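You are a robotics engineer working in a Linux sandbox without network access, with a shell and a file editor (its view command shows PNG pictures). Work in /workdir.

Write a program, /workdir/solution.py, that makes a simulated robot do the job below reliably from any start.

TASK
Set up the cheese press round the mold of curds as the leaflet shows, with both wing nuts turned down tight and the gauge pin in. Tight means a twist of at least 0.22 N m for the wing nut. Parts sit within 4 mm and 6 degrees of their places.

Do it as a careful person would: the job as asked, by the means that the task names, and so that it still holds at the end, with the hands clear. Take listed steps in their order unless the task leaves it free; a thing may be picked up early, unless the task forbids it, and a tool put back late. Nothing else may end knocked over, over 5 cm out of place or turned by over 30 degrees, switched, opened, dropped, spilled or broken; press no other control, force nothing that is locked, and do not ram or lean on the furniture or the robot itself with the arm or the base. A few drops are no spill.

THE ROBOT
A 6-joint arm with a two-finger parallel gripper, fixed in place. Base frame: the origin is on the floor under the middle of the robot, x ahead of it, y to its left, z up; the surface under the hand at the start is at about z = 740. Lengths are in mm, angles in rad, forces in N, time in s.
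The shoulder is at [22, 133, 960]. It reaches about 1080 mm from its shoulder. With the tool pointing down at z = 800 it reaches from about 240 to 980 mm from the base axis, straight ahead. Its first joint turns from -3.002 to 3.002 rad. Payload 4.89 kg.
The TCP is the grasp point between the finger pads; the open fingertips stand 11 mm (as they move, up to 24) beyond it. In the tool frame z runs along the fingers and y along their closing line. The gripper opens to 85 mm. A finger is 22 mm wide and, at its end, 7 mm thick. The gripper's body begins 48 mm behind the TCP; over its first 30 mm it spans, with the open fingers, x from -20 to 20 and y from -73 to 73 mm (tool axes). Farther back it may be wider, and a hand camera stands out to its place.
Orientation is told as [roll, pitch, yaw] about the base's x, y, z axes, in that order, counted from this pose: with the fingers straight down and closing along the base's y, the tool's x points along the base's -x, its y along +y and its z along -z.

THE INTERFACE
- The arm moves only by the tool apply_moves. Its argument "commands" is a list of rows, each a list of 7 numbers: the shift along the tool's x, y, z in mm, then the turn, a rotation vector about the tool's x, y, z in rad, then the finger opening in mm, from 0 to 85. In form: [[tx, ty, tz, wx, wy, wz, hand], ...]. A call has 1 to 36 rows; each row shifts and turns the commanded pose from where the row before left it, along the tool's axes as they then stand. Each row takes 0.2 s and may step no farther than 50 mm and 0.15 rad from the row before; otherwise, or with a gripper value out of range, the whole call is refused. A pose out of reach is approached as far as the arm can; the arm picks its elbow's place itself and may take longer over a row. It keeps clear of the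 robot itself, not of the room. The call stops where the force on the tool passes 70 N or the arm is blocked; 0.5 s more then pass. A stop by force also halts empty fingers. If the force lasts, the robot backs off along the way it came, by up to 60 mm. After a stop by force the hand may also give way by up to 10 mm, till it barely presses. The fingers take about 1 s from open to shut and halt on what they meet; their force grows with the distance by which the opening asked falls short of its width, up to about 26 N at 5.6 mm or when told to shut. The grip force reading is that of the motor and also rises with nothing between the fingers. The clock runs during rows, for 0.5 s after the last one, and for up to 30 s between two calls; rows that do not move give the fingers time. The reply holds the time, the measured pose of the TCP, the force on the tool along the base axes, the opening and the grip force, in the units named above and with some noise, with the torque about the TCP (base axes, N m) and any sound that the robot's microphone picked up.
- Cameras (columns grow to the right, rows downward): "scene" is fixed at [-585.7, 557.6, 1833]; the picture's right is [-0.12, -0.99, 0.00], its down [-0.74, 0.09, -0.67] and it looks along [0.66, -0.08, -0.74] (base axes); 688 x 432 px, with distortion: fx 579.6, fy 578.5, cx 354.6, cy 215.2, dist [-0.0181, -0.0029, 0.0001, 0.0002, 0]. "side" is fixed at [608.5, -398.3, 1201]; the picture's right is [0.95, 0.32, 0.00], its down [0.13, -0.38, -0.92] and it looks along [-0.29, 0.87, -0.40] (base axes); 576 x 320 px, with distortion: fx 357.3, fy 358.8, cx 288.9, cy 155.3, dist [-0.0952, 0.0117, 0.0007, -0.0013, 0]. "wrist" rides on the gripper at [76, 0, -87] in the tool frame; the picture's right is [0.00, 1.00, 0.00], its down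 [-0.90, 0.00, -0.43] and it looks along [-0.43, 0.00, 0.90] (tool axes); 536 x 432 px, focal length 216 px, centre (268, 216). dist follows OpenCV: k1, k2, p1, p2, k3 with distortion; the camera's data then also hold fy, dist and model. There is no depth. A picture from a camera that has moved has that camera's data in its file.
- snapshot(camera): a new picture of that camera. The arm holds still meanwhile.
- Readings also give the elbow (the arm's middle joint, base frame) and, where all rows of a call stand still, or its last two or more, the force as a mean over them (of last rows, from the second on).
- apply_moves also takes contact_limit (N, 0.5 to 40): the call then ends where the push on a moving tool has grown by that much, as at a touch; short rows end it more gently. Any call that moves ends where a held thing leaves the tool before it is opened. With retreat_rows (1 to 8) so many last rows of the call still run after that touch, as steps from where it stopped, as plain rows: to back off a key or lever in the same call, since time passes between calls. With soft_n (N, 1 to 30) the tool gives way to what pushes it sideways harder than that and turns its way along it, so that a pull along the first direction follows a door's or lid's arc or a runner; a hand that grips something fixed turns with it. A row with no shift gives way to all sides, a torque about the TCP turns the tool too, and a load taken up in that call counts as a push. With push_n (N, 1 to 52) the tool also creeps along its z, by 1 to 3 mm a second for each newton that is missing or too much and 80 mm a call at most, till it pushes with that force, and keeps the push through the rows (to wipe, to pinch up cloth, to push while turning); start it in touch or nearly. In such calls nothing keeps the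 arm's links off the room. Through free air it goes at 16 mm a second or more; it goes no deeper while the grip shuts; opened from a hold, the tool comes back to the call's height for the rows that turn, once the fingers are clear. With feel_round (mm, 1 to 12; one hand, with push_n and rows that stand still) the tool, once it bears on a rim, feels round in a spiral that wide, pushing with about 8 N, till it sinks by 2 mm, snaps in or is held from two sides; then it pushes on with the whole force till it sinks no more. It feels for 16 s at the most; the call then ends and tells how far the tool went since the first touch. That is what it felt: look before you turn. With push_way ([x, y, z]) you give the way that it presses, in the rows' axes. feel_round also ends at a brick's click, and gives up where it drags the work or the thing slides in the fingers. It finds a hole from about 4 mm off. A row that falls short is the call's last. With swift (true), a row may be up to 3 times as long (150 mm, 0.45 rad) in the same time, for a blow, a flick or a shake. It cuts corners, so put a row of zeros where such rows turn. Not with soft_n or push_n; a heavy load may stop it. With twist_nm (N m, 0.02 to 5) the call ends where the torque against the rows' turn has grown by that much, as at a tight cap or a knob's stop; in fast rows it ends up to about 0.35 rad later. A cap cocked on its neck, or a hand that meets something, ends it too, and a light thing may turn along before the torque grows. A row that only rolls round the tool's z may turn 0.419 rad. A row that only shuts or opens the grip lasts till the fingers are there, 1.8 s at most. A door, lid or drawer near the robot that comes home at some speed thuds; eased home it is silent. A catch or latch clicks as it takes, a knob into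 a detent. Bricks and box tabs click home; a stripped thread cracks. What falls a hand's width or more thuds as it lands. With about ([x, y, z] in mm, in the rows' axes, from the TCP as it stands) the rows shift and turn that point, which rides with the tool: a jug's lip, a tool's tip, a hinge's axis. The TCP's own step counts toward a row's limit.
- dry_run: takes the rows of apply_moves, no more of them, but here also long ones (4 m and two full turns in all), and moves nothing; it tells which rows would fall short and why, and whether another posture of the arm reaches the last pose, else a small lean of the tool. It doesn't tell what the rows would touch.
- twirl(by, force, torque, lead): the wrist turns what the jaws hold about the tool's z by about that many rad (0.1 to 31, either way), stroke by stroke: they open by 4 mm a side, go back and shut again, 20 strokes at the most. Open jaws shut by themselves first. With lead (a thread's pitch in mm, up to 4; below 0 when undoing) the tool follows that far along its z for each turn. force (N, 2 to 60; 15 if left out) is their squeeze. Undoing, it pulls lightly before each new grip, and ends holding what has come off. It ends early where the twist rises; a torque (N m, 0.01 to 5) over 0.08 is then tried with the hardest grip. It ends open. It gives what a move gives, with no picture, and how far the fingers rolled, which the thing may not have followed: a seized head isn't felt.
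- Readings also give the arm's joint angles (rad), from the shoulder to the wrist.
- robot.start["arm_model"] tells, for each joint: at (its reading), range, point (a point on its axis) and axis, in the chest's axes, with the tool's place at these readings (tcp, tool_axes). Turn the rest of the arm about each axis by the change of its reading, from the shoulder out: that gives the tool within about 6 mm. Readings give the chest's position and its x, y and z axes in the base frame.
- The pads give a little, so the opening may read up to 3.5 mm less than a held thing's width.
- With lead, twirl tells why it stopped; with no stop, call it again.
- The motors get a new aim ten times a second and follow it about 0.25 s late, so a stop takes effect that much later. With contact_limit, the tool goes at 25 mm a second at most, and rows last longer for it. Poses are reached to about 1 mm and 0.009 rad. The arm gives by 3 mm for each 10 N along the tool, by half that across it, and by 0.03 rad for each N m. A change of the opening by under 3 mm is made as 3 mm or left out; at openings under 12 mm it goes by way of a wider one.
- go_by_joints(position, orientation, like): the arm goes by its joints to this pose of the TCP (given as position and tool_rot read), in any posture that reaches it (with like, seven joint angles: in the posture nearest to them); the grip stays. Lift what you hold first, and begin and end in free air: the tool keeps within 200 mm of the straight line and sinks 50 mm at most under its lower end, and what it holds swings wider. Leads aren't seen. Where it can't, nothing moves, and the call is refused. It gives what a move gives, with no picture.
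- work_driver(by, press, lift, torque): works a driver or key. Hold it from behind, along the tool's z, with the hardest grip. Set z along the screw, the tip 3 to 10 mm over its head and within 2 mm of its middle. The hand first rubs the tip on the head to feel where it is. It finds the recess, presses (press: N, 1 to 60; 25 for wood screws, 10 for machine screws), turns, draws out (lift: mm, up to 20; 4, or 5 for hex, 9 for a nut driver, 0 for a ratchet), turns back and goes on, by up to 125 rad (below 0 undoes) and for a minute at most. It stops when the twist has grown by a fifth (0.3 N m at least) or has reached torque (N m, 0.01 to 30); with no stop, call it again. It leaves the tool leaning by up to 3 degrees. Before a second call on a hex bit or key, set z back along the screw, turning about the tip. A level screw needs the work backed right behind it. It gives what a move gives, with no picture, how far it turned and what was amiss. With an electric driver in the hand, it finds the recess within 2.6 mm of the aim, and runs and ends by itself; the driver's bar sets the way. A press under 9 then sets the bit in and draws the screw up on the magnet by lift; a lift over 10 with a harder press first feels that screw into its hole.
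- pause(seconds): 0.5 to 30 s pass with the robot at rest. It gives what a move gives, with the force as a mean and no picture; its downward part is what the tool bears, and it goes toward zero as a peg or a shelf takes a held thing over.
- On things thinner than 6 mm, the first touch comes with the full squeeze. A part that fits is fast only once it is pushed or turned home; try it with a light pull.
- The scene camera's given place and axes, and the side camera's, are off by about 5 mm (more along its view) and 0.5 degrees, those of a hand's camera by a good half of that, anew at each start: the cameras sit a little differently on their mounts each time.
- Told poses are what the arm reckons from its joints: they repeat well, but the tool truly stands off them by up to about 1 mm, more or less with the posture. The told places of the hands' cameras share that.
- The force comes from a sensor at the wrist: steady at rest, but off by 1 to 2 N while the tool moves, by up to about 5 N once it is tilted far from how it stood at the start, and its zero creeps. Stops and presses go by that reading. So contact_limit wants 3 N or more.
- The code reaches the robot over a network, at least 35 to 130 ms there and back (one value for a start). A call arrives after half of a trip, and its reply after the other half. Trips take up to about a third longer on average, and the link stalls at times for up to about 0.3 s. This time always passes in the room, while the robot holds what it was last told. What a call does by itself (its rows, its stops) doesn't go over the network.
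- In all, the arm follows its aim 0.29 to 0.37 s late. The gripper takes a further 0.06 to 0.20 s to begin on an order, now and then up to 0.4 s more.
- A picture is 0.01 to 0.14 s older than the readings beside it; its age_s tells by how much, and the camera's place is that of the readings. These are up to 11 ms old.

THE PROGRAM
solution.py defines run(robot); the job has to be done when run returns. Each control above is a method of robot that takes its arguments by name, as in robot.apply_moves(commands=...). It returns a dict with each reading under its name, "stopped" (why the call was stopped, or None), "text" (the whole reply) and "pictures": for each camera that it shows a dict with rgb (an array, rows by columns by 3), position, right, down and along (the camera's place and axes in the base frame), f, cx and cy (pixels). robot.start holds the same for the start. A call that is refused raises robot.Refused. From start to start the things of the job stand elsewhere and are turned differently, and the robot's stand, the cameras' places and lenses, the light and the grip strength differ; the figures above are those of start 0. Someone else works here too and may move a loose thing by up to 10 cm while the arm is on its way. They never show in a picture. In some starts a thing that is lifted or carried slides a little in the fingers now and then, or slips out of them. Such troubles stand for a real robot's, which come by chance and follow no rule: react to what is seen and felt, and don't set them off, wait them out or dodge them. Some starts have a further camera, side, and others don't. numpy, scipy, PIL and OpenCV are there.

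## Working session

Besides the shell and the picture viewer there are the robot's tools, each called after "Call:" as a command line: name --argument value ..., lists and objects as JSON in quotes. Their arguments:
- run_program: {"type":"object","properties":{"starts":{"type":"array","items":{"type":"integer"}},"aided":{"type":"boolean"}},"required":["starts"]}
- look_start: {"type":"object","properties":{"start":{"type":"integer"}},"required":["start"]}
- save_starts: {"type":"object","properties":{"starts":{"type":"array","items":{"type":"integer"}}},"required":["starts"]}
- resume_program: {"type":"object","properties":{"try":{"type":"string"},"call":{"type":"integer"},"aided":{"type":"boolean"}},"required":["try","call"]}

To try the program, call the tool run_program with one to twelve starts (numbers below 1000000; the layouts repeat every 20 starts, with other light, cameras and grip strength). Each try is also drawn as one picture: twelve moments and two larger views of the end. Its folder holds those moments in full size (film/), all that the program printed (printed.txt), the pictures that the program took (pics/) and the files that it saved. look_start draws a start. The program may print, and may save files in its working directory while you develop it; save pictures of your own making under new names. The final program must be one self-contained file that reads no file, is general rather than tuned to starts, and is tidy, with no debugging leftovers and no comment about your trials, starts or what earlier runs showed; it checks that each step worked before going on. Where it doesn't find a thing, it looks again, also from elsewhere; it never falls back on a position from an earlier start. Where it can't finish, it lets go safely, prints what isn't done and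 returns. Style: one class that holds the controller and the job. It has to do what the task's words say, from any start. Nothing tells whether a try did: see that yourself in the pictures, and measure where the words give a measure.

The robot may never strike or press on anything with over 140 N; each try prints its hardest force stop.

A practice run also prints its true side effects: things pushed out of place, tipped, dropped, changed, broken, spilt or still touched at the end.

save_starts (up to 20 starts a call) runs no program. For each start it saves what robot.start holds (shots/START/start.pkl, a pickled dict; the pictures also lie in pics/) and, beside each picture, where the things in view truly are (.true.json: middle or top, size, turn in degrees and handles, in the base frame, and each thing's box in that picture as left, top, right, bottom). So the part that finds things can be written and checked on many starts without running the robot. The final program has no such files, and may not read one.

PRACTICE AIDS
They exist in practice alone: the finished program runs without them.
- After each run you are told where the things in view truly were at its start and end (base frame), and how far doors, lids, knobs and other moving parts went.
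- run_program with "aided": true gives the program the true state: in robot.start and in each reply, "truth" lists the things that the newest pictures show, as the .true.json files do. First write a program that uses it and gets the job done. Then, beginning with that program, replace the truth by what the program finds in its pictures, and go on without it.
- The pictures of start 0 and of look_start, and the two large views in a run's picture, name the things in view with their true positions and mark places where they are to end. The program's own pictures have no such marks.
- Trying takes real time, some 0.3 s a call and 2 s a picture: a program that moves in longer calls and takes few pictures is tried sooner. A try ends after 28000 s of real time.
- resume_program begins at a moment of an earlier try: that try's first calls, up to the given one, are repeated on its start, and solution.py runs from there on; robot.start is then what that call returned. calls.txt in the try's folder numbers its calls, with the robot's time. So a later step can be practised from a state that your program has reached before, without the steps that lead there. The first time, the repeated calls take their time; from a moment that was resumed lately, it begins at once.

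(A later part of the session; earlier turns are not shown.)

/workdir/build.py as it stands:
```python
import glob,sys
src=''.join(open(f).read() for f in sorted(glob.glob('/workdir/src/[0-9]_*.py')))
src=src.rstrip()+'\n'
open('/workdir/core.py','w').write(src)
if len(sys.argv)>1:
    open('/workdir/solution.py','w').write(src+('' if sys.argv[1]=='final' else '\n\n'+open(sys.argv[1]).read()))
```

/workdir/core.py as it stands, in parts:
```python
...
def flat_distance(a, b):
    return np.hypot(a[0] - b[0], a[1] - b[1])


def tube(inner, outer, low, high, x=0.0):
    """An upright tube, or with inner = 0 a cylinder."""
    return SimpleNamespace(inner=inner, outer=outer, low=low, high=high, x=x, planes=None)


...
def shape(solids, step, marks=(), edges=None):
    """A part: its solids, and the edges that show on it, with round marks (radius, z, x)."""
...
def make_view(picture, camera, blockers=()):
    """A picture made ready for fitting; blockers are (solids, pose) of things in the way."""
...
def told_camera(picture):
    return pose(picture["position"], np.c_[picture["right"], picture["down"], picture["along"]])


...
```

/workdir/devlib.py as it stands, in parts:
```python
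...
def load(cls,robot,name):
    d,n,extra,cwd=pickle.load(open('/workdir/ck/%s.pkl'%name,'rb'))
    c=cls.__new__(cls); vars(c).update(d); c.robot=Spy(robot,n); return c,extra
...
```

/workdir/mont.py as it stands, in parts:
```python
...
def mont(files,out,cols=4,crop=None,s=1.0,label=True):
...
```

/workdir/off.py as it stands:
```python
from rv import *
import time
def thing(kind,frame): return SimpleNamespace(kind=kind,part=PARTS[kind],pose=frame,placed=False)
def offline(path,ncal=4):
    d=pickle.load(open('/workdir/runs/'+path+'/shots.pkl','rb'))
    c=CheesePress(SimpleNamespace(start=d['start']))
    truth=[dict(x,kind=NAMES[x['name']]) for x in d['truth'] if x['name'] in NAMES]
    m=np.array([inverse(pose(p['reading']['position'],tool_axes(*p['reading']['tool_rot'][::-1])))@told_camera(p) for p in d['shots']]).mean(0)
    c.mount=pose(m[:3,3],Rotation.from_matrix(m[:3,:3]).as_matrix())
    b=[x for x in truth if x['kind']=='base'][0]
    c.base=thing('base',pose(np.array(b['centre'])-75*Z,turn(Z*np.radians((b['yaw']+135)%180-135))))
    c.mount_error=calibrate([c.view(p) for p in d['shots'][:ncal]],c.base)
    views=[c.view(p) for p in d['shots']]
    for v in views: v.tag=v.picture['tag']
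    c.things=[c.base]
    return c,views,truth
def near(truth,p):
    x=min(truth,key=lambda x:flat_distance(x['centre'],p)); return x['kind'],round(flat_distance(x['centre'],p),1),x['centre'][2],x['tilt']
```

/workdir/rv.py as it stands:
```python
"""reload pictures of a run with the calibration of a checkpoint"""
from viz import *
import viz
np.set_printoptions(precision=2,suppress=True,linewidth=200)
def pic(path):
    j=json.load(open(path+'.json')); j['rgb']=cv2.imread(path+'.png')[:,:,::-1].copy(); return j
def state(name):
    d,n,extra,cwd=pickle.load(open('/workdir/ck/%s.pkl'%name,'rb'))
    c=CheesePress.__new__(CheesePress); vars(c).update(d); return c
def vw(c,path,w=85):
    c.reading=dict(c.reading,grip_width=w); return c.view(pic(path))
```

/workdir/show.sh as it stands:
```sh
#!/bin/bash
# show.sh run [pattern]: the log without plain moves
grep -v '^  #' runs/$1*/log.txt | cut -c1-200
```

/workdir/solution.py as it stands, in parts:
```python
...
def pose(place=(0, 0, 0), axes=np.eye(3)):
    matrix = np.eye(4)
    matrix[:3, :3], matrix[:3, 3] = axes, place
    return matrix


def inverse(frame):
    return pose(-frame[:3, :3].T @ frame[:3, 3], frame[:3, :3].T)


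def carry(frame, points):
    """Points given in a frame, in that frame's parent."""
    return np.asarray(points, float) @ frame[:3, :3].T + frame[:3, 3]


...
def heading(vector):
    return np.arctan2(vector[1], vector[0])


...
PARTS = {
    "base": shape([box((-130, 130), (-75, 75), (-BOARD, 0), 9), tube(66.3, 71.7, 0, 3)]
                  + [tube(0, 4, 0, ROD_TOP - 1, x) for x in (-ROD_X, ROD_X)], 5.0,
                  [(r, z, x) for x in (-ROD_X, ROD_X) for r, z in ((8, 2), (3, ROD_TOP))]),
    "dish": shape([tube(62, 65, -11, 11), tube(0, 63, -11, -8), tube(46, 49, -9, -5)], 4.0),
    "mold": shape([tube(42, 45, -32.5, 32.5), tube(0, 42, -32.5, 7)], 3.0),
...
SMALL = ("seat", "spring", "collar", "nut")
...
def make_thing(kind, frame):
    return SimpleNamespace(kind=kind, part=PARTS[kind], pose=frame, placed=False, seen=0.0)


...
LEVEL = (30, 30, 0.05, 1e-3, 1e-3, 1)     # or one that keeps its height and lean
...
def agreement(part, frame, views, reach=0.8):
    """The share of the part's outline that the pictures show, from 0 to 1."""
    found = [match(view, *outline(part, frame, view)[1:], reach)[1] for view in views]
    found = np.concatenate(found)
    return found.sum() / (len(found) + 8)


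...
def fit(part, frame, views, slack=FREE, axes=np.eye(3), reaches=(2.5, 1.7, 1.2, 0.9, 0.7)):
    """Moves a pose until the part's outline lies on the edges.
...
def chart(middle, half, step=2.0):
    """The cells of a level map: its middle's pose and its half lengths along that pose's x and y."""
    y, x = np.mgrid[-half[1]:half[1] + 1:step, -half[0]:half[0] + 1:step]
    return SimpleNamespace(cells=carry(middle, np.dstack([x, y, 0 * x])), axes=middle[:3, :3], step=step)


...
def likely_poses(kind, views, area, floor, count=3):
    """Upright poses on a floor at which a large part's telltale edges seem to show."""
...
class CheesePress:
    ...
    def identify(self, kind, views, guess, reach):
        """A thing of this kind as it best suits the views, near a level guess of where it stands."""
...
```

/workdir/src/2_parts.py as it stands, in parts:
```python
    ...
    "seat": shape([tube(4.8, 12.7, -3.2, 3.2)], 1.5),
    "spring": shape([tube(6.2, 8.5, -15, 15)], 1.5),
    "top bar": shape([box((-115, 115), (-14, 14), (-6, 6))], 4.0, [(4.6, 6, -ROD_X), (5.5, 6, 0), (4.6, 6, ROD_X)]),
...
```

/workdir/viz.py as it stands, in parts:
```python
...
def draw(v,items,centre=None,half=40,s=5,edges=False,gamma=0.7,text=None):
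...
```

View /workdir/runs/020_start2/film.png

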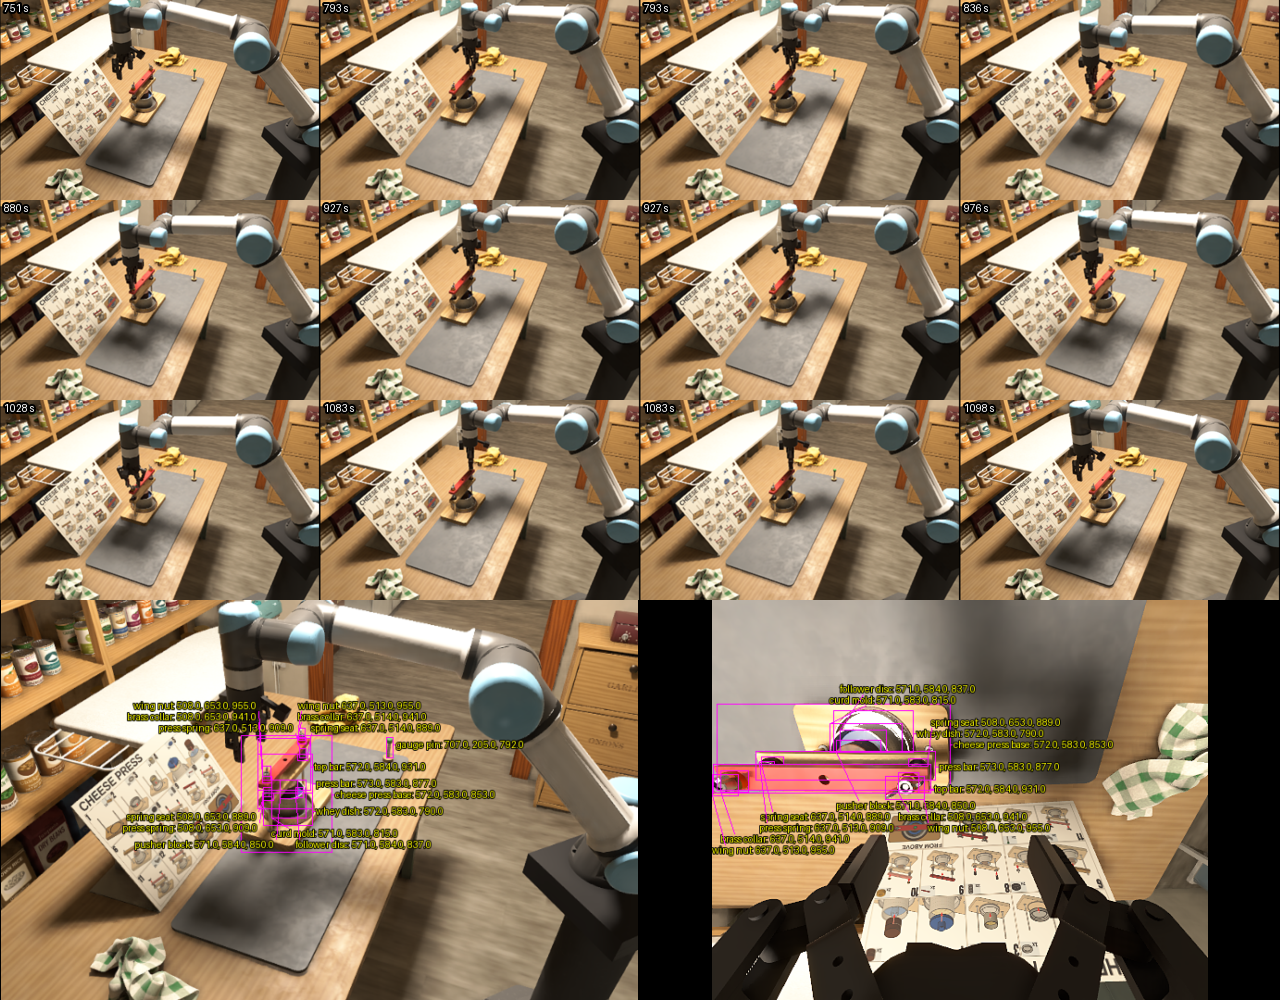

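```bash
cd /workdir
cat runs/015_start2/printed.txt | cut -c1-170; tail -22 runs/014_start2/solution.py | cut -c1-220; cat > /tmp/d2.py <<'EOF'
import sys; sys.path.insert(0,'/workdir')
from off import *
ims=[]
for r in ('006_start17','006_start1'):
    c,views,truth=offline(r); S=[v for v in views if v.tag=='survey']
    f=likely_poses('mat',S[:4],chart(c.base.pose@pose([0,-40,0]),(520,240),4.),752)[0]
    c.mat=make_thing('mat',fit(PARTS['mat'],f,S[:4],LEVEL,reaches=(4,3,2,1.4,1))); print('mat',agreement(c.mat.part,c.mat.pose,S[:4]),carry(inverse(c.base.pose),c.mat.pose[:3,3]),np.degrees(heading(c.mat.pose[:3,0])))
    for i,x in enumerate(truth):
        V=[v for v in views if v.tag==i]
        if x['kind'] not in SMALL or len(V)<2: continue
        T=[c.identify(k,V,pose(x['centre']),6) for k in SMALL]
        print(x['kind'],x['centre'],x['tilt'],'|',' '.join('%s %.2f %.0f'%(t.kind[:3],t.seen,t.evidence) for t in T))
        t=T[SMALL.index(x['kind'])]
        if x['kind']=='spring' or x['tilt'] not in (0,90,89): ims+=[draw(v,[(t.part,t.pose)] if j else [],centre=x['centre'],half=26,s=5) for j,v in ((0,V[0]),(1,V[0]),(0,V[1]))]
mont(ims,'/tmp/m.png',6)
EOF
python3 /tmp/d2.py
```

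```text
press bar 0.39 rel [  1.49  -6.1  135.5 ] tilt 21.6 expected [  0.29  -0.48 130.03] [([573.0, 582.0, 878.0], -47.0, 0)]
ck pressbar_2 147
seat 0.15 rel [ 97.99  -4.33 152.75] tilt 7.9 expected [ 96.4    0.03 148.73] [([638.0, 512.0, 890.0], 5.0, 0), ([589.0, 308.0, 756.0], -68.0, 0)]
ck seat_2 177
seat 0.17 rel [-93.89   1.44 146.96] tilt 14.9 expected [-94.08   0.8  148.35] [([638.0, 513.0, 890.0], 5.0, 0), ([508.0, 652.0, 890.0], -66.0, 0)]
ck seat_2 208
spring 0.18 rel [ 94.02   0.15 170.09] tilt 11.5 expected [ 95.41  -0.39 164.7 ] [([637.0, 512.0, 910.0], -97.0, 0), ([542.0, 292.0, 768.0], 157.0, 0)]
ck spring_2 238
spring 0.55 rel [-96.1   -0.73 161.92] tilt 1.2 expected [-94.69   0.17 162.05] [([637.0, 512.0, 910.0], -97.0, 0), ([507.0, 652.0, 940.0], 105.0, 0)]
ck spring_2 266
top bar 0.85 rel [ -0.52  -0.56 152.76] tilt 0.4 expected [ -0.33  -0.84 159.58] [([572.0, 583.0, 932.0], -47.0, 0)]
ck topbar_2 316
collar 0.69 rel [ 94.3    0.97 160.5 ] tilt 5.9 expected [ 95.27   1.03 160.14] [([637.0, 514.0, 941.0], -107.0, 0), ([621.0, 234.0, 756.0], 60.0, 0)]
ck collar_2 344
collar 0.56 rel [-95.07   1.08 164.99] tilt 9.0 expected [-93.73   0.2  173.24] [([637.0, 514.0, 942.0], -107.0, 0), ([508.0, 653.0, 942.0], 44.0, 0)]
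ck collar_2 377
    c.mount_error=calibrate(views,c.base)
    print(c.mount_error[:3,3],rotvec(c.mount_error)*100,c.base.pose[:3,3])
    return c
def slot(c,kind,guides,at,z,drop):
    p=np.array(at,float); p[2]=c.base.pose[2,3]+z
    return SimpleNamespace(pose=pose(p,turn(Z*heading(c.base.pose[:3,0]))),drop=drop,guides=guides)
def do(c,t,s):
    a=c.refit(t,c.look_at(t.pose[:3,3])); log('look',t.kind,a,t.pose[:3,3],np.degrees(angle_between(t.pose[:3,2],Z)))
    g=next(c.grasps(t)); c.pick(t,g); c.install(s); t.placed=True
    e=t.pose
    a=c.refit(t,c.look_at(t.pose[:3,3],((0,55),(0,-55))))
    print(t.kind,round(a,2),'rel',carry(inverse(c.base.pose),t.pose[:3,3]),'tilt',np.degrees(angle_between(t.pose[:3,2],Z)).round(1),'expected',carry(inverse(c.base.pose),e[:3,3]),tru(c,t.kind))
    save(c,t.kind.replace(' ','')+'_2')
def run(robot):
    c=setup(robot)
    g=lambda k:[t for t in c.things if t.kind==k][0]
    try:
        do(c,g('dish'),slot(c,'dish',[c.base],c.base.pose[:3,3],11,3))
        do(c,g('mold'),slot(c,'mold',[g('dish')],g('dish').pose[:3,3],35.5,3))
        do(c,g('follower'),slot(c,'follower',[g('mold')],g('mold').pose[:3,3],57.5,25))
        do(c,g('pusher'),slot(c,'pusher',[g('follower')],g('follower').pose[:3,3],89,2))
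    except Setback as e: print('SETBACK',e)
mat 0.7182404972049274 [ -0.3  -60.1  -26.06] -44.925332200346915
seat [525.0, 235.0, 756.0] 0 | sea 0.76 78 spr 0.20 -15 col 0.40 17 nut 0.20 -22
spring [409.0, 241.0, 749.0] 90 | sea 0.30 1 spr 0.59 48 col 0.37 13 nut 0.31 3
collar [638.0, 262.0, 756.0] 0 | sea 0.31 3 spr 0.22 -11 col 0.76 72 nut 0.20 -21
seat [396.0, 277.0, 753.0] 90 | sea 0.56 42 spr 0.30 1 col 0.42 18 nut 0.26 -8
spring [559.0, 416.0, 768.0] 0 | sea 0.27 -3 spr 0.61 51 col 0.36 11 nut 0.25 -10
collar [438.0, 332.0, 756.0] 0 | sea 0.29 -1 spr 0.23 -10 col 0.84 86 nut 0.18 -25
nut [714.0, 273.0, 750.0] 143 | sea 0.26 -6 spr 0.24 -8 col 0.30 2 nut 0.52 55
nut [456.0, 216.0, 750.0] 0 | sea 0.27 -4 spr 0.34 9 col 0.32 4 nut 0.56 65
mat 0.7662608931909078 [  0.63 -34.97 -26.05] -45.03550022488046
seat [675.0, 244.0, 753.0] 52 | sea 0.70 72 spr 0.26 -5 col 0.38 13 nut 0.29 -1
spring [454.0, 301.0, 768.0] 0 | sea 0.31 4 spr 0.70 69 col 0.36 11 nut 0.32 5
collar [637.0, 282.0, 756.0] 0 | sea 0.33 7 spr 0.26 -5 col 0.77 76 nut 0.20 -21
seat [598.0, 416.0, 756.0] 0 | sea 0.72 75 spr 0.29 -0 col 0.42 21 nut 0.26 -7
spring [554.0, 158.0, 768.0] 0 | sea 0.30 2 spr 0.68 65 col 0.34 7 nut 0.33 9
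collar [706.0, 304.0, 756.0] 0 | sea 0.39 17 spr 0.26 -5 col 0.78 77 nut 0.28 -3
nut [445.0, 197.0, 749.0] 90 | sea 0.30 1 spr 0.41 19 col 0.35 8 nut 0.66 89
nut [648.0, 198.0, 749.0] 89 | sea 0.29 0 spr 0.28 -1 col 0.36 9 nut 0.65 86
```

View /tmp/m.png

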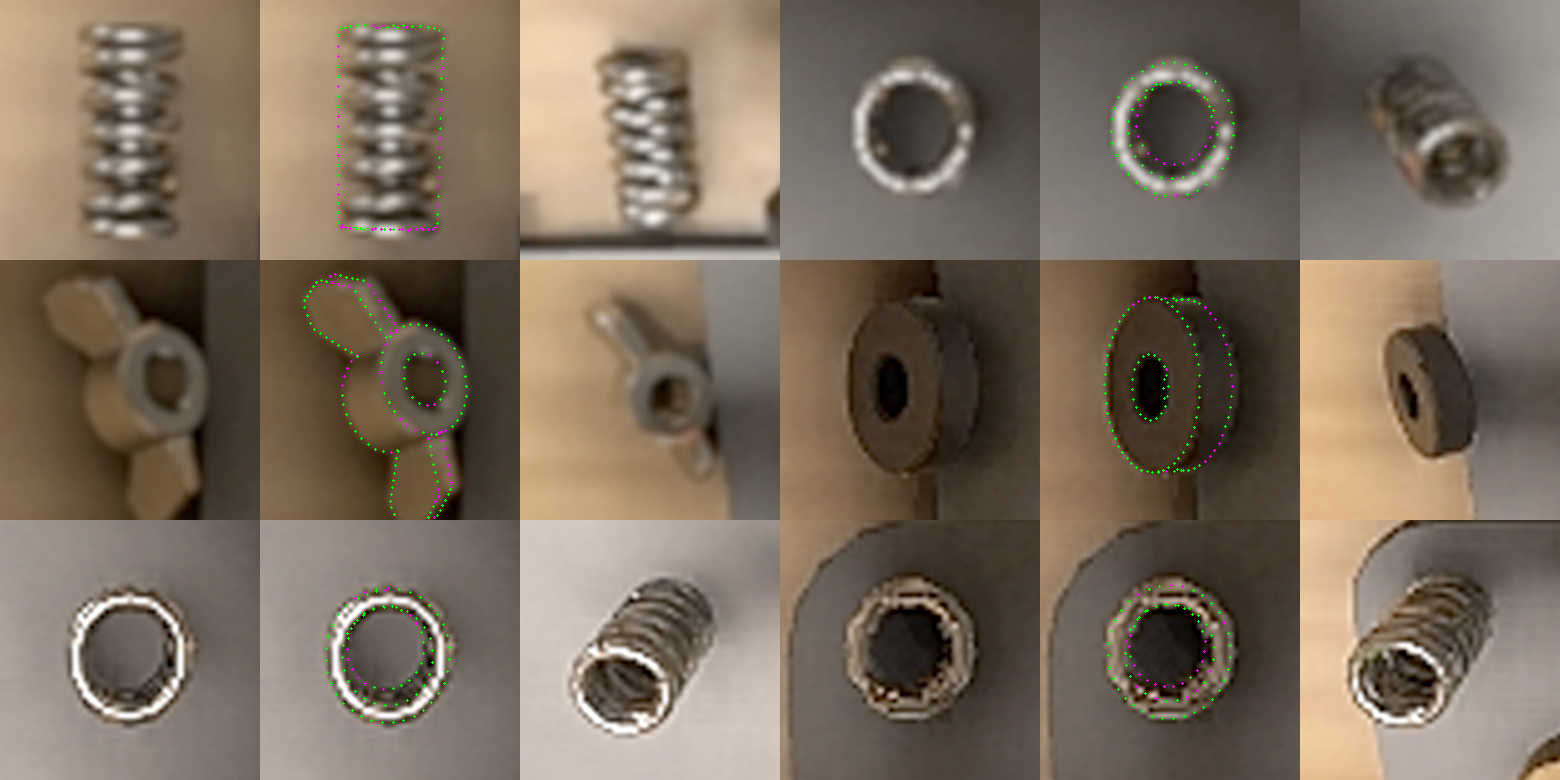

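```bash
cd /workdir && python3 - <<'EOF'
s=open('/workdir/src/2_parts.py').read()
s=s.replace('''"spring": shape([tube(6.2, 8.5, -15, 15)], 1.5),''','''"spring": shape([tube(6.2, 8.5, -15, 15)], 1.5, [(8.5, z, 0) for z in (-9, -3, 3, 9)]),''')
open('/workdir/src/2_parts.py','w').write(s)
EOF
python3 build.py; python3 /tmp/d2.py | grep -v '^mat'
cat > /tmp/d3.py <<'EOF'
import sys; sys.path.insert(0,'/workdir')
from off import *
for s in range(20):
    d=pickle.load(open(f'/workdir/shots/{s}/start.pkl','rb')); T=json.load(open(f'/workdir/shots/{s}/all.json'))
    b=[x for x in T if x['name']=='cheese press base'][0]; out=[]; t0=time.time()
    for cam,p in d['pictures'].items():
        if cam=='side': continue
        v=make_view(p,told_camera(p))
        for f in likely_poses('base',[v],chart(pose(),(1000,1000),4.),752,3):
            f=fit(PARTS['base'],f,[v],LEVEL); out.append((round(agreement(PARTS['base'],f,[v]),2),cam[0],round(flat_distance(f[:3,3],b['centre'])),round((np.degrees(heading(f[:3,0]))-b['yaw']+90)%180-90)))
    print(s,[tuple(map(str,o)) for o in sorted(out)[::-1][:4]],round(time.time()-t0,1))
EOF
python3 /tmp/d3.py | tr -d "'"
```

```text
seat [525.0, 235.0, 756.0] 0 | sea 0.76 78 spr 0.24 -13 col 0.40 17 nut 0.20 -22
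spring [409.0, 241.0, 749.0] 90 | sea 0.30 1 spr 0.50 54 col 0.37 13 nut 0.31 3
collar [638.0, 262.0, 756.0] 0 | sea 0.31 3 spr 0.20 -25 col 0.76 72 nut 0.20 -21
seat [396.0, 277.0, 753.0] 90 | sea 0.56 42 spr 0.23 -19 col 0.42 18 nut 0.26 -8
spring [559.0, 416.0, 768.0] 0 | sea 0.27 -3 spr 0.57 65 col 0.36 11 nut 0.25 -10
collar [438.0, 332.0, 756.0] 0 | sea 0.29 -1 spr 0.21 -21 col 0.84 86 nut 0.18 -25
nut [714.0, 273.0, 750.0] 143 | sea 0.26 -6 spr 0.22 -18 col 0.30 2 nut 0.52 55
nut [456.0, 216.0, 750.0] 0 | sea 0.27 -4 spr 0.30 1 col 0.32 4 nut 0.56 65
seat [675.0, 244.0, 753.0] 52 | sea 0.70 72 spr 0.23 -18 col 0.38 13 nut 0.29 -1
spring [454.0, 301.0, 768.0] 0 | sea 0.31 4 spr 0.63 89 col 0.36 11 nut 0.32 5
collar [637.0, 282.0, 756.0] 0 | sea 0.33 7 spr 0.19 -25 col 0.77 76 nut 0.20 -21
seat [598.0, 416.0, 756.0] 0 | sea 0.72 75 spr 0.31 4 col 0.42 21 nut 0.26 -7
spring [554.0, 158.0, 768.0] 0 | sea 0.30 2 spr 0.62 83 col 0.34 7 nut 0.33 9
collar [706.0, 304.0, 756.0] 0 | sea 0.39 17 spr 0.23 -16 col 0.78 77 nut 0.28 -3
nut [445.0, 197.0, 749.0] 90 | sea 0.30 1 spr 0.23 -15 col 0.35 8 nut 0.66 89
nut [648.0, 198.0, 749.0] 89 | sea 0.29 0 spr 0.26 -9 col 0.36 9 nut 0.65 86
0 [(0.79, w, 2, 0), (0.69, s, 21, 0), (0.25, w, 613, -9), (0.24, s, 247, 0)] 7.9
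1 [(0.76, w, 4, 0), (0.72, s, 12, 1), (0.27, s, 296, -7), (0.24, w, 834, -6)] 7.8
2 [(0.76, s, 5, 0), (0.61, w, 1, 0), (0.28, w, 188, 5), (0.23, s, 763, -48)] 7.8
3 [(0.75, s, 5, 0), (0.72, w, 5, 0), (0.23, w, 597, 28), (0.21, w, 539, 8)] 7.9
4 [(0.8, s, 9, 0), (0.63, w, 3, 0), (0.29, s, 224, 0), (0.26, w, 222, 10)] 7.9
5 [(0.75, s, 8, 0), (0.59, w, 5, 0), (0.29, w, 346, 68), (0.28, w, 235, 12)] 7.8
6 [(0.77, s, 5, 0), (0.24, s, 242, -68), (0.19, w, 977, -21), (0.18, w, 604, 87)] 7.9
7 [(0.72, s, 27, 0), (0.47, w, 6, 0), (0.3, w, 205, -58), (0.26, w, 196, -5)] 7.9
8 [(0.77, s, 13, 0), (0.6, w, 4, 0), (0.27, w, 228, 11), (0.23, s, 227, 10)] 7.8
9 [(0.85, w, 3, 0), (0.77, s, 4, 0), (0.27, s, 222, 3), (0.26, w, 327, -7)] 7.7
10 [(0.73, w, 4, 0), (0.73, s, 8, 0), (0.23, s, 232, 6), (0.2, w, 219, -4)] 7.7
11 [(0.74, s, 21, 0), (0.47, w, 5, 0), (0.32, s, 214, 5), (0.24, s, 188, 7)] 7.6
12 [(0.68, s, 16, 0), (0.26, s, 222, -12), (0.24, s, 241, 1), (0.19, w, 868, -5)] 7.6
13 [(0.79, s, 9, 0), (0.73, w, 9, 0), (0.36, w, 785, -13), (0.28, s, 307, 5)] 7.7
14 [(0.81, w, 3, 0), (0.74, s, 12, -1), (0.3, s, 264, 4), (0.27, w, 245, 6)] 7.5
15 [(0.78, s, 9, 0), (0.46, w, 7, -1), (0.24, s, 204, -9), (0.23, w, 225, -3)] 7.7
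16 [(0.71, s, 4, 0), (0.29, w, 1165, 83), (0.22, w, 1008, -11), (0.21, s, 515, 0)] 7.6
17 [(0.74, s, 11, 1), (0.68, w, 3, 0), (0.27, s, 181, 1), (0.26, w, 215, 1)] 7.6
18 [(0.7, w, 8, 0), (0.67, s, 15, 1), (0.19, w, 738, 38), (0.19, s, 254, 1)] 7.8
19 [(0.72, w, 3, 0), (0.72, s, 5, 0), (0.28, w, 340, -11), (0.23, w, 234, -2)] 7.7
```

```bash
cd /workdir && cut -c1-190 runs/015_start2/log.txt | sed 's/{"joints.*//; s/{.mean force.*//' | awk '/look press bar/,/look seat/' | tail -22 | cut -c1-150;  cut -c1-190 runs/015_start2/log.txt | sed 's/{"joints.*//; s/{.mean force.*//' | awk '/look top bar/,/look collar/' | tail -42 | head -34 | cut -c1-150; ./show.sh 014
```

```text
  #136 apply n=2  t=231 p=[573.5 582.7 983. ] r=[ -0.1   0.5 -47.1] F=[-0.3  0.7 -0.5] M=[-0.11 -0.04  0.01] w=34.0 g=41 j6=1.49  
  #137 apply n=2  t=233 p=[572.4 582.4 982. ] r=[ -0.1   0.5 -47.1] F=[-0.1  0.  -0.4] M=[-0.01  0.    0.  ] w=34.0 g=40 j6=1.49  
  #138 apply n=11 {'contact_limit': 4.0} t=236 p=[572.4 582.4 972.1] r=[ -0.1   0.5 -47.1] F=[-0.4  0.4  0.1] M=[-0.05 -0.04  0.02] w=34.0 g=40 j6=1.4
tap press bar [0. 0. 0.] False 7.568806820412306
  #139 apply n=3  t=238 p=[572.4 582.4 972.1] r=[ -0.1   0.5 -47.1] F=[-0.3  0.5  0.3] M=[-0.06 -0.04  0.01] w=34.0 g=40 j6=1.49  
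side [-0.19  0.55  0.55]
  #140 apply n=34 {'contact_limit': 5.0} t=243 p=[572.4 582.3 925.5] r=[ -0.1   0.5 -47. ] F=[ 1.1 -0.3 -0.4] M=[-0.02  0.04  0.03] w=34.0 g=40 j6=1.4
  #141 apply n=3  t=245 p=[572.4 582.3 925.7] r=[ -0.1   0.5 -47. ] F=[ 0.4 -0.2  0.2] M=[-0.01  0.03  0.01] w=34.0 g=40 j6=1.49  
down press bar True 3.0 30.031193179587717 [ 0.79 -0.09  0.26]
  #142 apply n=3  t=246 p=[571.3 582.8 925.7] r=[ -0.1   0.5 -47. ] F=[0.1 0.6 0.8] M=[-0.08  0.03  0.  ] w=46.0 g=0 j6=1.50  
  #143 apply n=4  t=248 p=[571.9 582.3 960.4] r=[ -0.1   0.5 -47.1] F=[-0.2  0.5 -0.5] M=[-0.05 -0.02 -0.02] w=46.0 g=0 j6=1.49  
  #144 apply n=13  t=252 p=[ 609.3  542.9 1013.1] r=[-0.3  0.2 43.1] F=[0.8 0.8 0.4] M=[-0.11  0.13 -0.02] w=85.2 g=0 j6=-0.14  
  #145 snap wrist
  #146 apply n=4  t=253 p=[ 534.6  622.5 1013.4] r=[-0.1 -0.3 43.1] F=[1.1 0.1 0.1] M=[-0.02  0.16  0.  ] w=85.2 g=0 j6=-0.00  
  #147 snap wrist
  #148 apply n=12  t=257 p=[581.7 227.6 849.2] r=[  0.   -0.3 128.9] F=[0.7 1.1 0.4] M=[-0.15  0.12 -0.01] w=85.2 g=0 j6=-2.08  
  #149 snap wrist
  #150 apply n=12  t=260 p=[667.1 122.  849. ] r=[ 0.   0.1 43.2] F=[-0.4  0.5  0.2] M=[-0.08 -0.03  0.  ] w=85.2 g=0 j6=-0.77  
  #151 snap wrist
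  #152 apply n=5  t=262 p=[577.5 217.  848.6] r=[-0.1  0.1 43.3] F=[0.3 0.4 0.4] M=[-0.04  0.04  0.  ] w=85.2 g=0 j6=-0.60  
  #153 snap wrist
look seat 0.7649536564109556 [625.93 173.06 743.97] 2.8576878919449293
  #289 apply n=2  t=488 p=[571.  582.2 982.9] r=[  0.3   0.6 -46.9] F=[ 4.7 -2.7 -4.4] M=[-0.09  0.09  0.05] w=28.0 g=36 j6=1.49  
  #290 apply n=11 {'contact_limit': 4.0} t=489 p=[571.  582.8 980.2] r=[  0.4   0.4 -47. ] F=[ 2.8 -1.6 -2.2] M=[-0.09  0.04  0.03] w=28.0 g=36 j6=1.4
tap top bar [-1.  0.  0.] True -0.669726556951332
  #291 apply n=1  t=490 p=[570.8 582.3 983.3] r=[  0.4   0.4 -46.8] F=[ 5.4 -2.4 -5.1] M=[-0.05  0.12  0.11] w=28.0 g=37 j6=1.49  
  #292 apply n=2  t=491 p=[571.4 582.5 983.8] r=[  0.1   0.7 -47.1] F=[ 3.2 -4.4 -3.4] M=[-0.17 -0.02 -0.12] w=28.0 g=36 j6=1.50  
  #293 apply n=2  t=493 p=[571.4 582.7 983.4] r=[  0.1   0.5 -47.1] F=[ 2.9 -4.6 -2.4] M=[-0.23 -0.1  -0.13] w=28.0 g=36 j6=1.50  
  #294 apply n=11 {'contact_limit': 4.0} t=494 p=[571.3 582.8 979.1] r=[  0.1   0.6 -46.8] F=[ 2.7 -1.6 -2.4] M=[-0.06 -0.09  0.09] w=28.0 g=36 j6=1.4
tap top bar [ 0. -1.  0.] True 0.43027344304869075
  #295 apply n=1  t=495 p=[571.2 582.6 981.9] r=[  0.1   0.8 -46.9] F=[ 4.  -3.4 -4.7] M=[-0.06 -0.05  0.03] w=28.0 g=37 j6=1.49  
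  #296 apply n=2  t=497 p=[572.1 583.3 982.7] r=[ -0.1   0.6 -47.2] F=[ 3.4 -5.2 -4.3] M=[-0.17 -0.01 -0.14] w=28.0 g=37 j6=1.50  
  #297 apply n=2  t=498 p=[572.5 584.1 983.2] r=[ -0.3   0.4 -46.9] F=[ 4.  -7.4 -3.3] M=[-0.34 -0.05 -0.28] w=28.0 g=36 j6=1.49  
  #298 apply n=11 {'contact_limit': 4.0} t=500 p=[572.7 585.  978.9] r=[ -0.4   0.5 -47.1] F=[ 1.2 -3.2 -2.3] M=[-0.16 -0.08 -0.1 ] w=28.0 g=36 j6=1.5
tap top bar [0. 1. 0.] True 0.6302734430487362
  #299 apply n=1  t=501 p=[572.5 584.7 981.4] r=[ -0.1   0.7 -46.9] F=[ 5.1 -6.5 -5.2] M=[-0.13  0.08 -0.11] w=28.0 g=36 j6=1.49  
  #300 apply n=2  t=502 p=[572.4 584.1 983.4] r=[  0.    0.7 -46.6] F=[ 3.8 -3.3 -4.2] M=[-0.06  0.08 -0.02] w=28.0 g=37 j6=1.49  
  #301 apply n=2  t=503 p=[572.5 584.3 983.6] r=[  0.1   0.8 -47. ] F=[ 2.7 -0.8 -2.6] M=[-0.12 -0.03  0.07] w=28.0 g=36 j6=1.49  
  #302 apply n=11 {'contact_limit': 4.0} t=505 p=[571.5 583.5 977.3] r=[  0.    0.7 -47.1] F=[ 1.1 -0.5 -1.5] M=[-0.08 -0.01  0.01] w=28.0 g=36 j6=1.5
tap top bar [1. 0. 0.] True 2.230273443048759
  #303 apply n=1  t=506 p=[571.5 583.6 980.7] r=[  0.    0.8 -47.2] F=[ 2.  -1.6 -3.6] M=[-0.08  0.01  0.  ] w=28.0 g=36 j6=1.50  
  #304 apply n=2  t=507 p=[570.7 582.5 982.8] r=[  0.4   1.  -46.7] F=[ 1.5 -0.6 -2.9] M=[-0.14 -0.05  0.02] w=28.0 g=37 j6=1.49  
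  #305 apply n=2  t=508 p=[570.7 582.6 982.9] r=[  0.    0.8 -46.6] F=[ 2.9 -0.5 -3.5] M=[-0.13  0.05  0.06] w=28.0 g=37 j6=1.49  
  #306 apply n=11 {'contact_limit': 4.0} t=511 p=[570.5 582.9 973. ] r=[  0.1   0.5 -46.7] F=[ 2.1 -1.9 -0.2] M=[-0.17 -0.13  0.02] w=28.0 g=37 j6=1.4
tap top bar [-1. -1.  0.] False 6.5302734430487135
  #307 apply n=3  t=513 p=[570.5 582.9 972.9] r=[  0.1   0.5 -46.7] F=[ 2.3 -1.8 -0.2] M=[-0.18 -0.09  0.01] w=28.0 g=37 j6=1.49  
side [-0.68 -1.26  3.28]
  #308 apply n=7 {'contact_limit': 5.0} t=515 p=[571.2 583.1 961.4] r=[  0.2   0.7 -47. ] F=[3.7 1.7 0.9] M=[-0.17 -0.08 -0.15] w=28.0 g=36 j6=1.49  
  #309 apply n=7 {'contact_limit': 4.0} t=517 p=[570.7 583.4 956.8] r=[  0.2   0.4 -46.9] F=[ 1.   0.3 -1.1] M=[-0.12  0.08  0.01] w=28.0 g=37 j6=1.50
  #310 apply n=3  t=518 p=[570.7 583.4 957.1] r=[  0.2   0.5 -46.9] F=[ 4.5  3.1 -1.9] M=[-0.25 -0.06 -0.24] w=28.0 g=36 j6=1.49  
down top bar True 3.0 5.569726556951309 [0.87 2.86 1.78]
  #311 apply n=3  t=520 p=[570.8 583.4 957.7] r=[  0.2   0.4 -46.9] F=[0.5 0.8 0.8] M=[-0.12  0.08  0.03] w=39.6 g=0 j6=1.49  
  #312 apply n=4  t=522 p=[569.8 582.7 992.6] r=[  0.2   0.4 -46.9] F=[ 0.4  0.4 -0.1] M=[-0.06  0.07  0.  ] w=39.6 g=0 j6=1.49  
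  #313 apply n=13  t=526 p=[ 609.9  542.8 1041.9] r=[ 0.3  0.1 43. ] F=[-0.4  0.6 -0.4] M=[-0.09 -0.04 -0.01] w=84.8 g=0 j6=-0.15  
  #314 snap wrist
  #315 apply n=4  t=527 p=[ 533.2  622.9 1042.5] r=[-0.1  0.  43.4] F=[0.3 1.  0.8] M=[-0.12  0.02  0.  ] w=84.8 g=0 j6=-0.01  
look dish 0.6460671356853909 [405.89 760.74 762.27] 0.34880346013186786
pre dish 0.6659345439701458 [-0.07  0.15  0.  ]
grip dish 0.6266338327056334 [ 0.17 -0.2   0.47] [0.87 0.13 0.  ]
guide base 0.6452191275294223 [ 0.63 -0.49  0.01]
tap dish [0. 0. 0.] True 2.524253127094312
down dish True 0.0 0.4757468729056882 [0.16 0.15 1.68]
look mold 0.6913291497661243 [264.19 802.83 784.86] 0.3220831947509757
pre mold 0.6645995844106072 [ 0.36  0.3  -0.01]
grip mold 0.6880865556552065 [ 0.06 -0.27  0.88] [ 0.06  0.15 -0.  ]
guide dish 0.5555460588164222 [-0.55  0.03 -0.  ]
tap mold [0. 0. 0.] True 1.6380388575672669
down mold True 0.0 1.4619611424327559 [0.24 0.29 0.78]
look follower 0.6344169572924987 [292.8  654.4  766.88] 0.5429364441103387
pre follower 0.6702639367211078 [ 0.39  0.45 -0.07]
grip follower 0.6527197428098651 [-0.03 -0.01  1.57] [-0.21 -0.9  -0.  ]
guide mold 0.6855579003023388 [ 0.1  -0.13 -0.  ]
tap follower [0. 0. 0.] False 7.868728715662769
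side [-0.23 -0.06  0.46]
down follower True 0.0 0.9312712843372992 [ 0.25 -0.52  1.07]
look pusher 0.7077758112152568 [178.75 679.5  770.53] 1.8737613664816766
pre pusher 0.721384022092711 [ 0.43  0.   -0.07]
grip pusher 0.7088026601407599 [-0.04 -0.16  0.68] [ 0.61 -0.18 -0.01]
guide follower 0.6350230146900673 [ 0.34  0.12 -0.  ]
tap pusher [0. 0. 0.] False 5.011552237678416
side [-0.08 -0.06  0.21]
down pusher False 0.0 -7.511552237678416 [ 0.48 -0.39  0.3 ]
```

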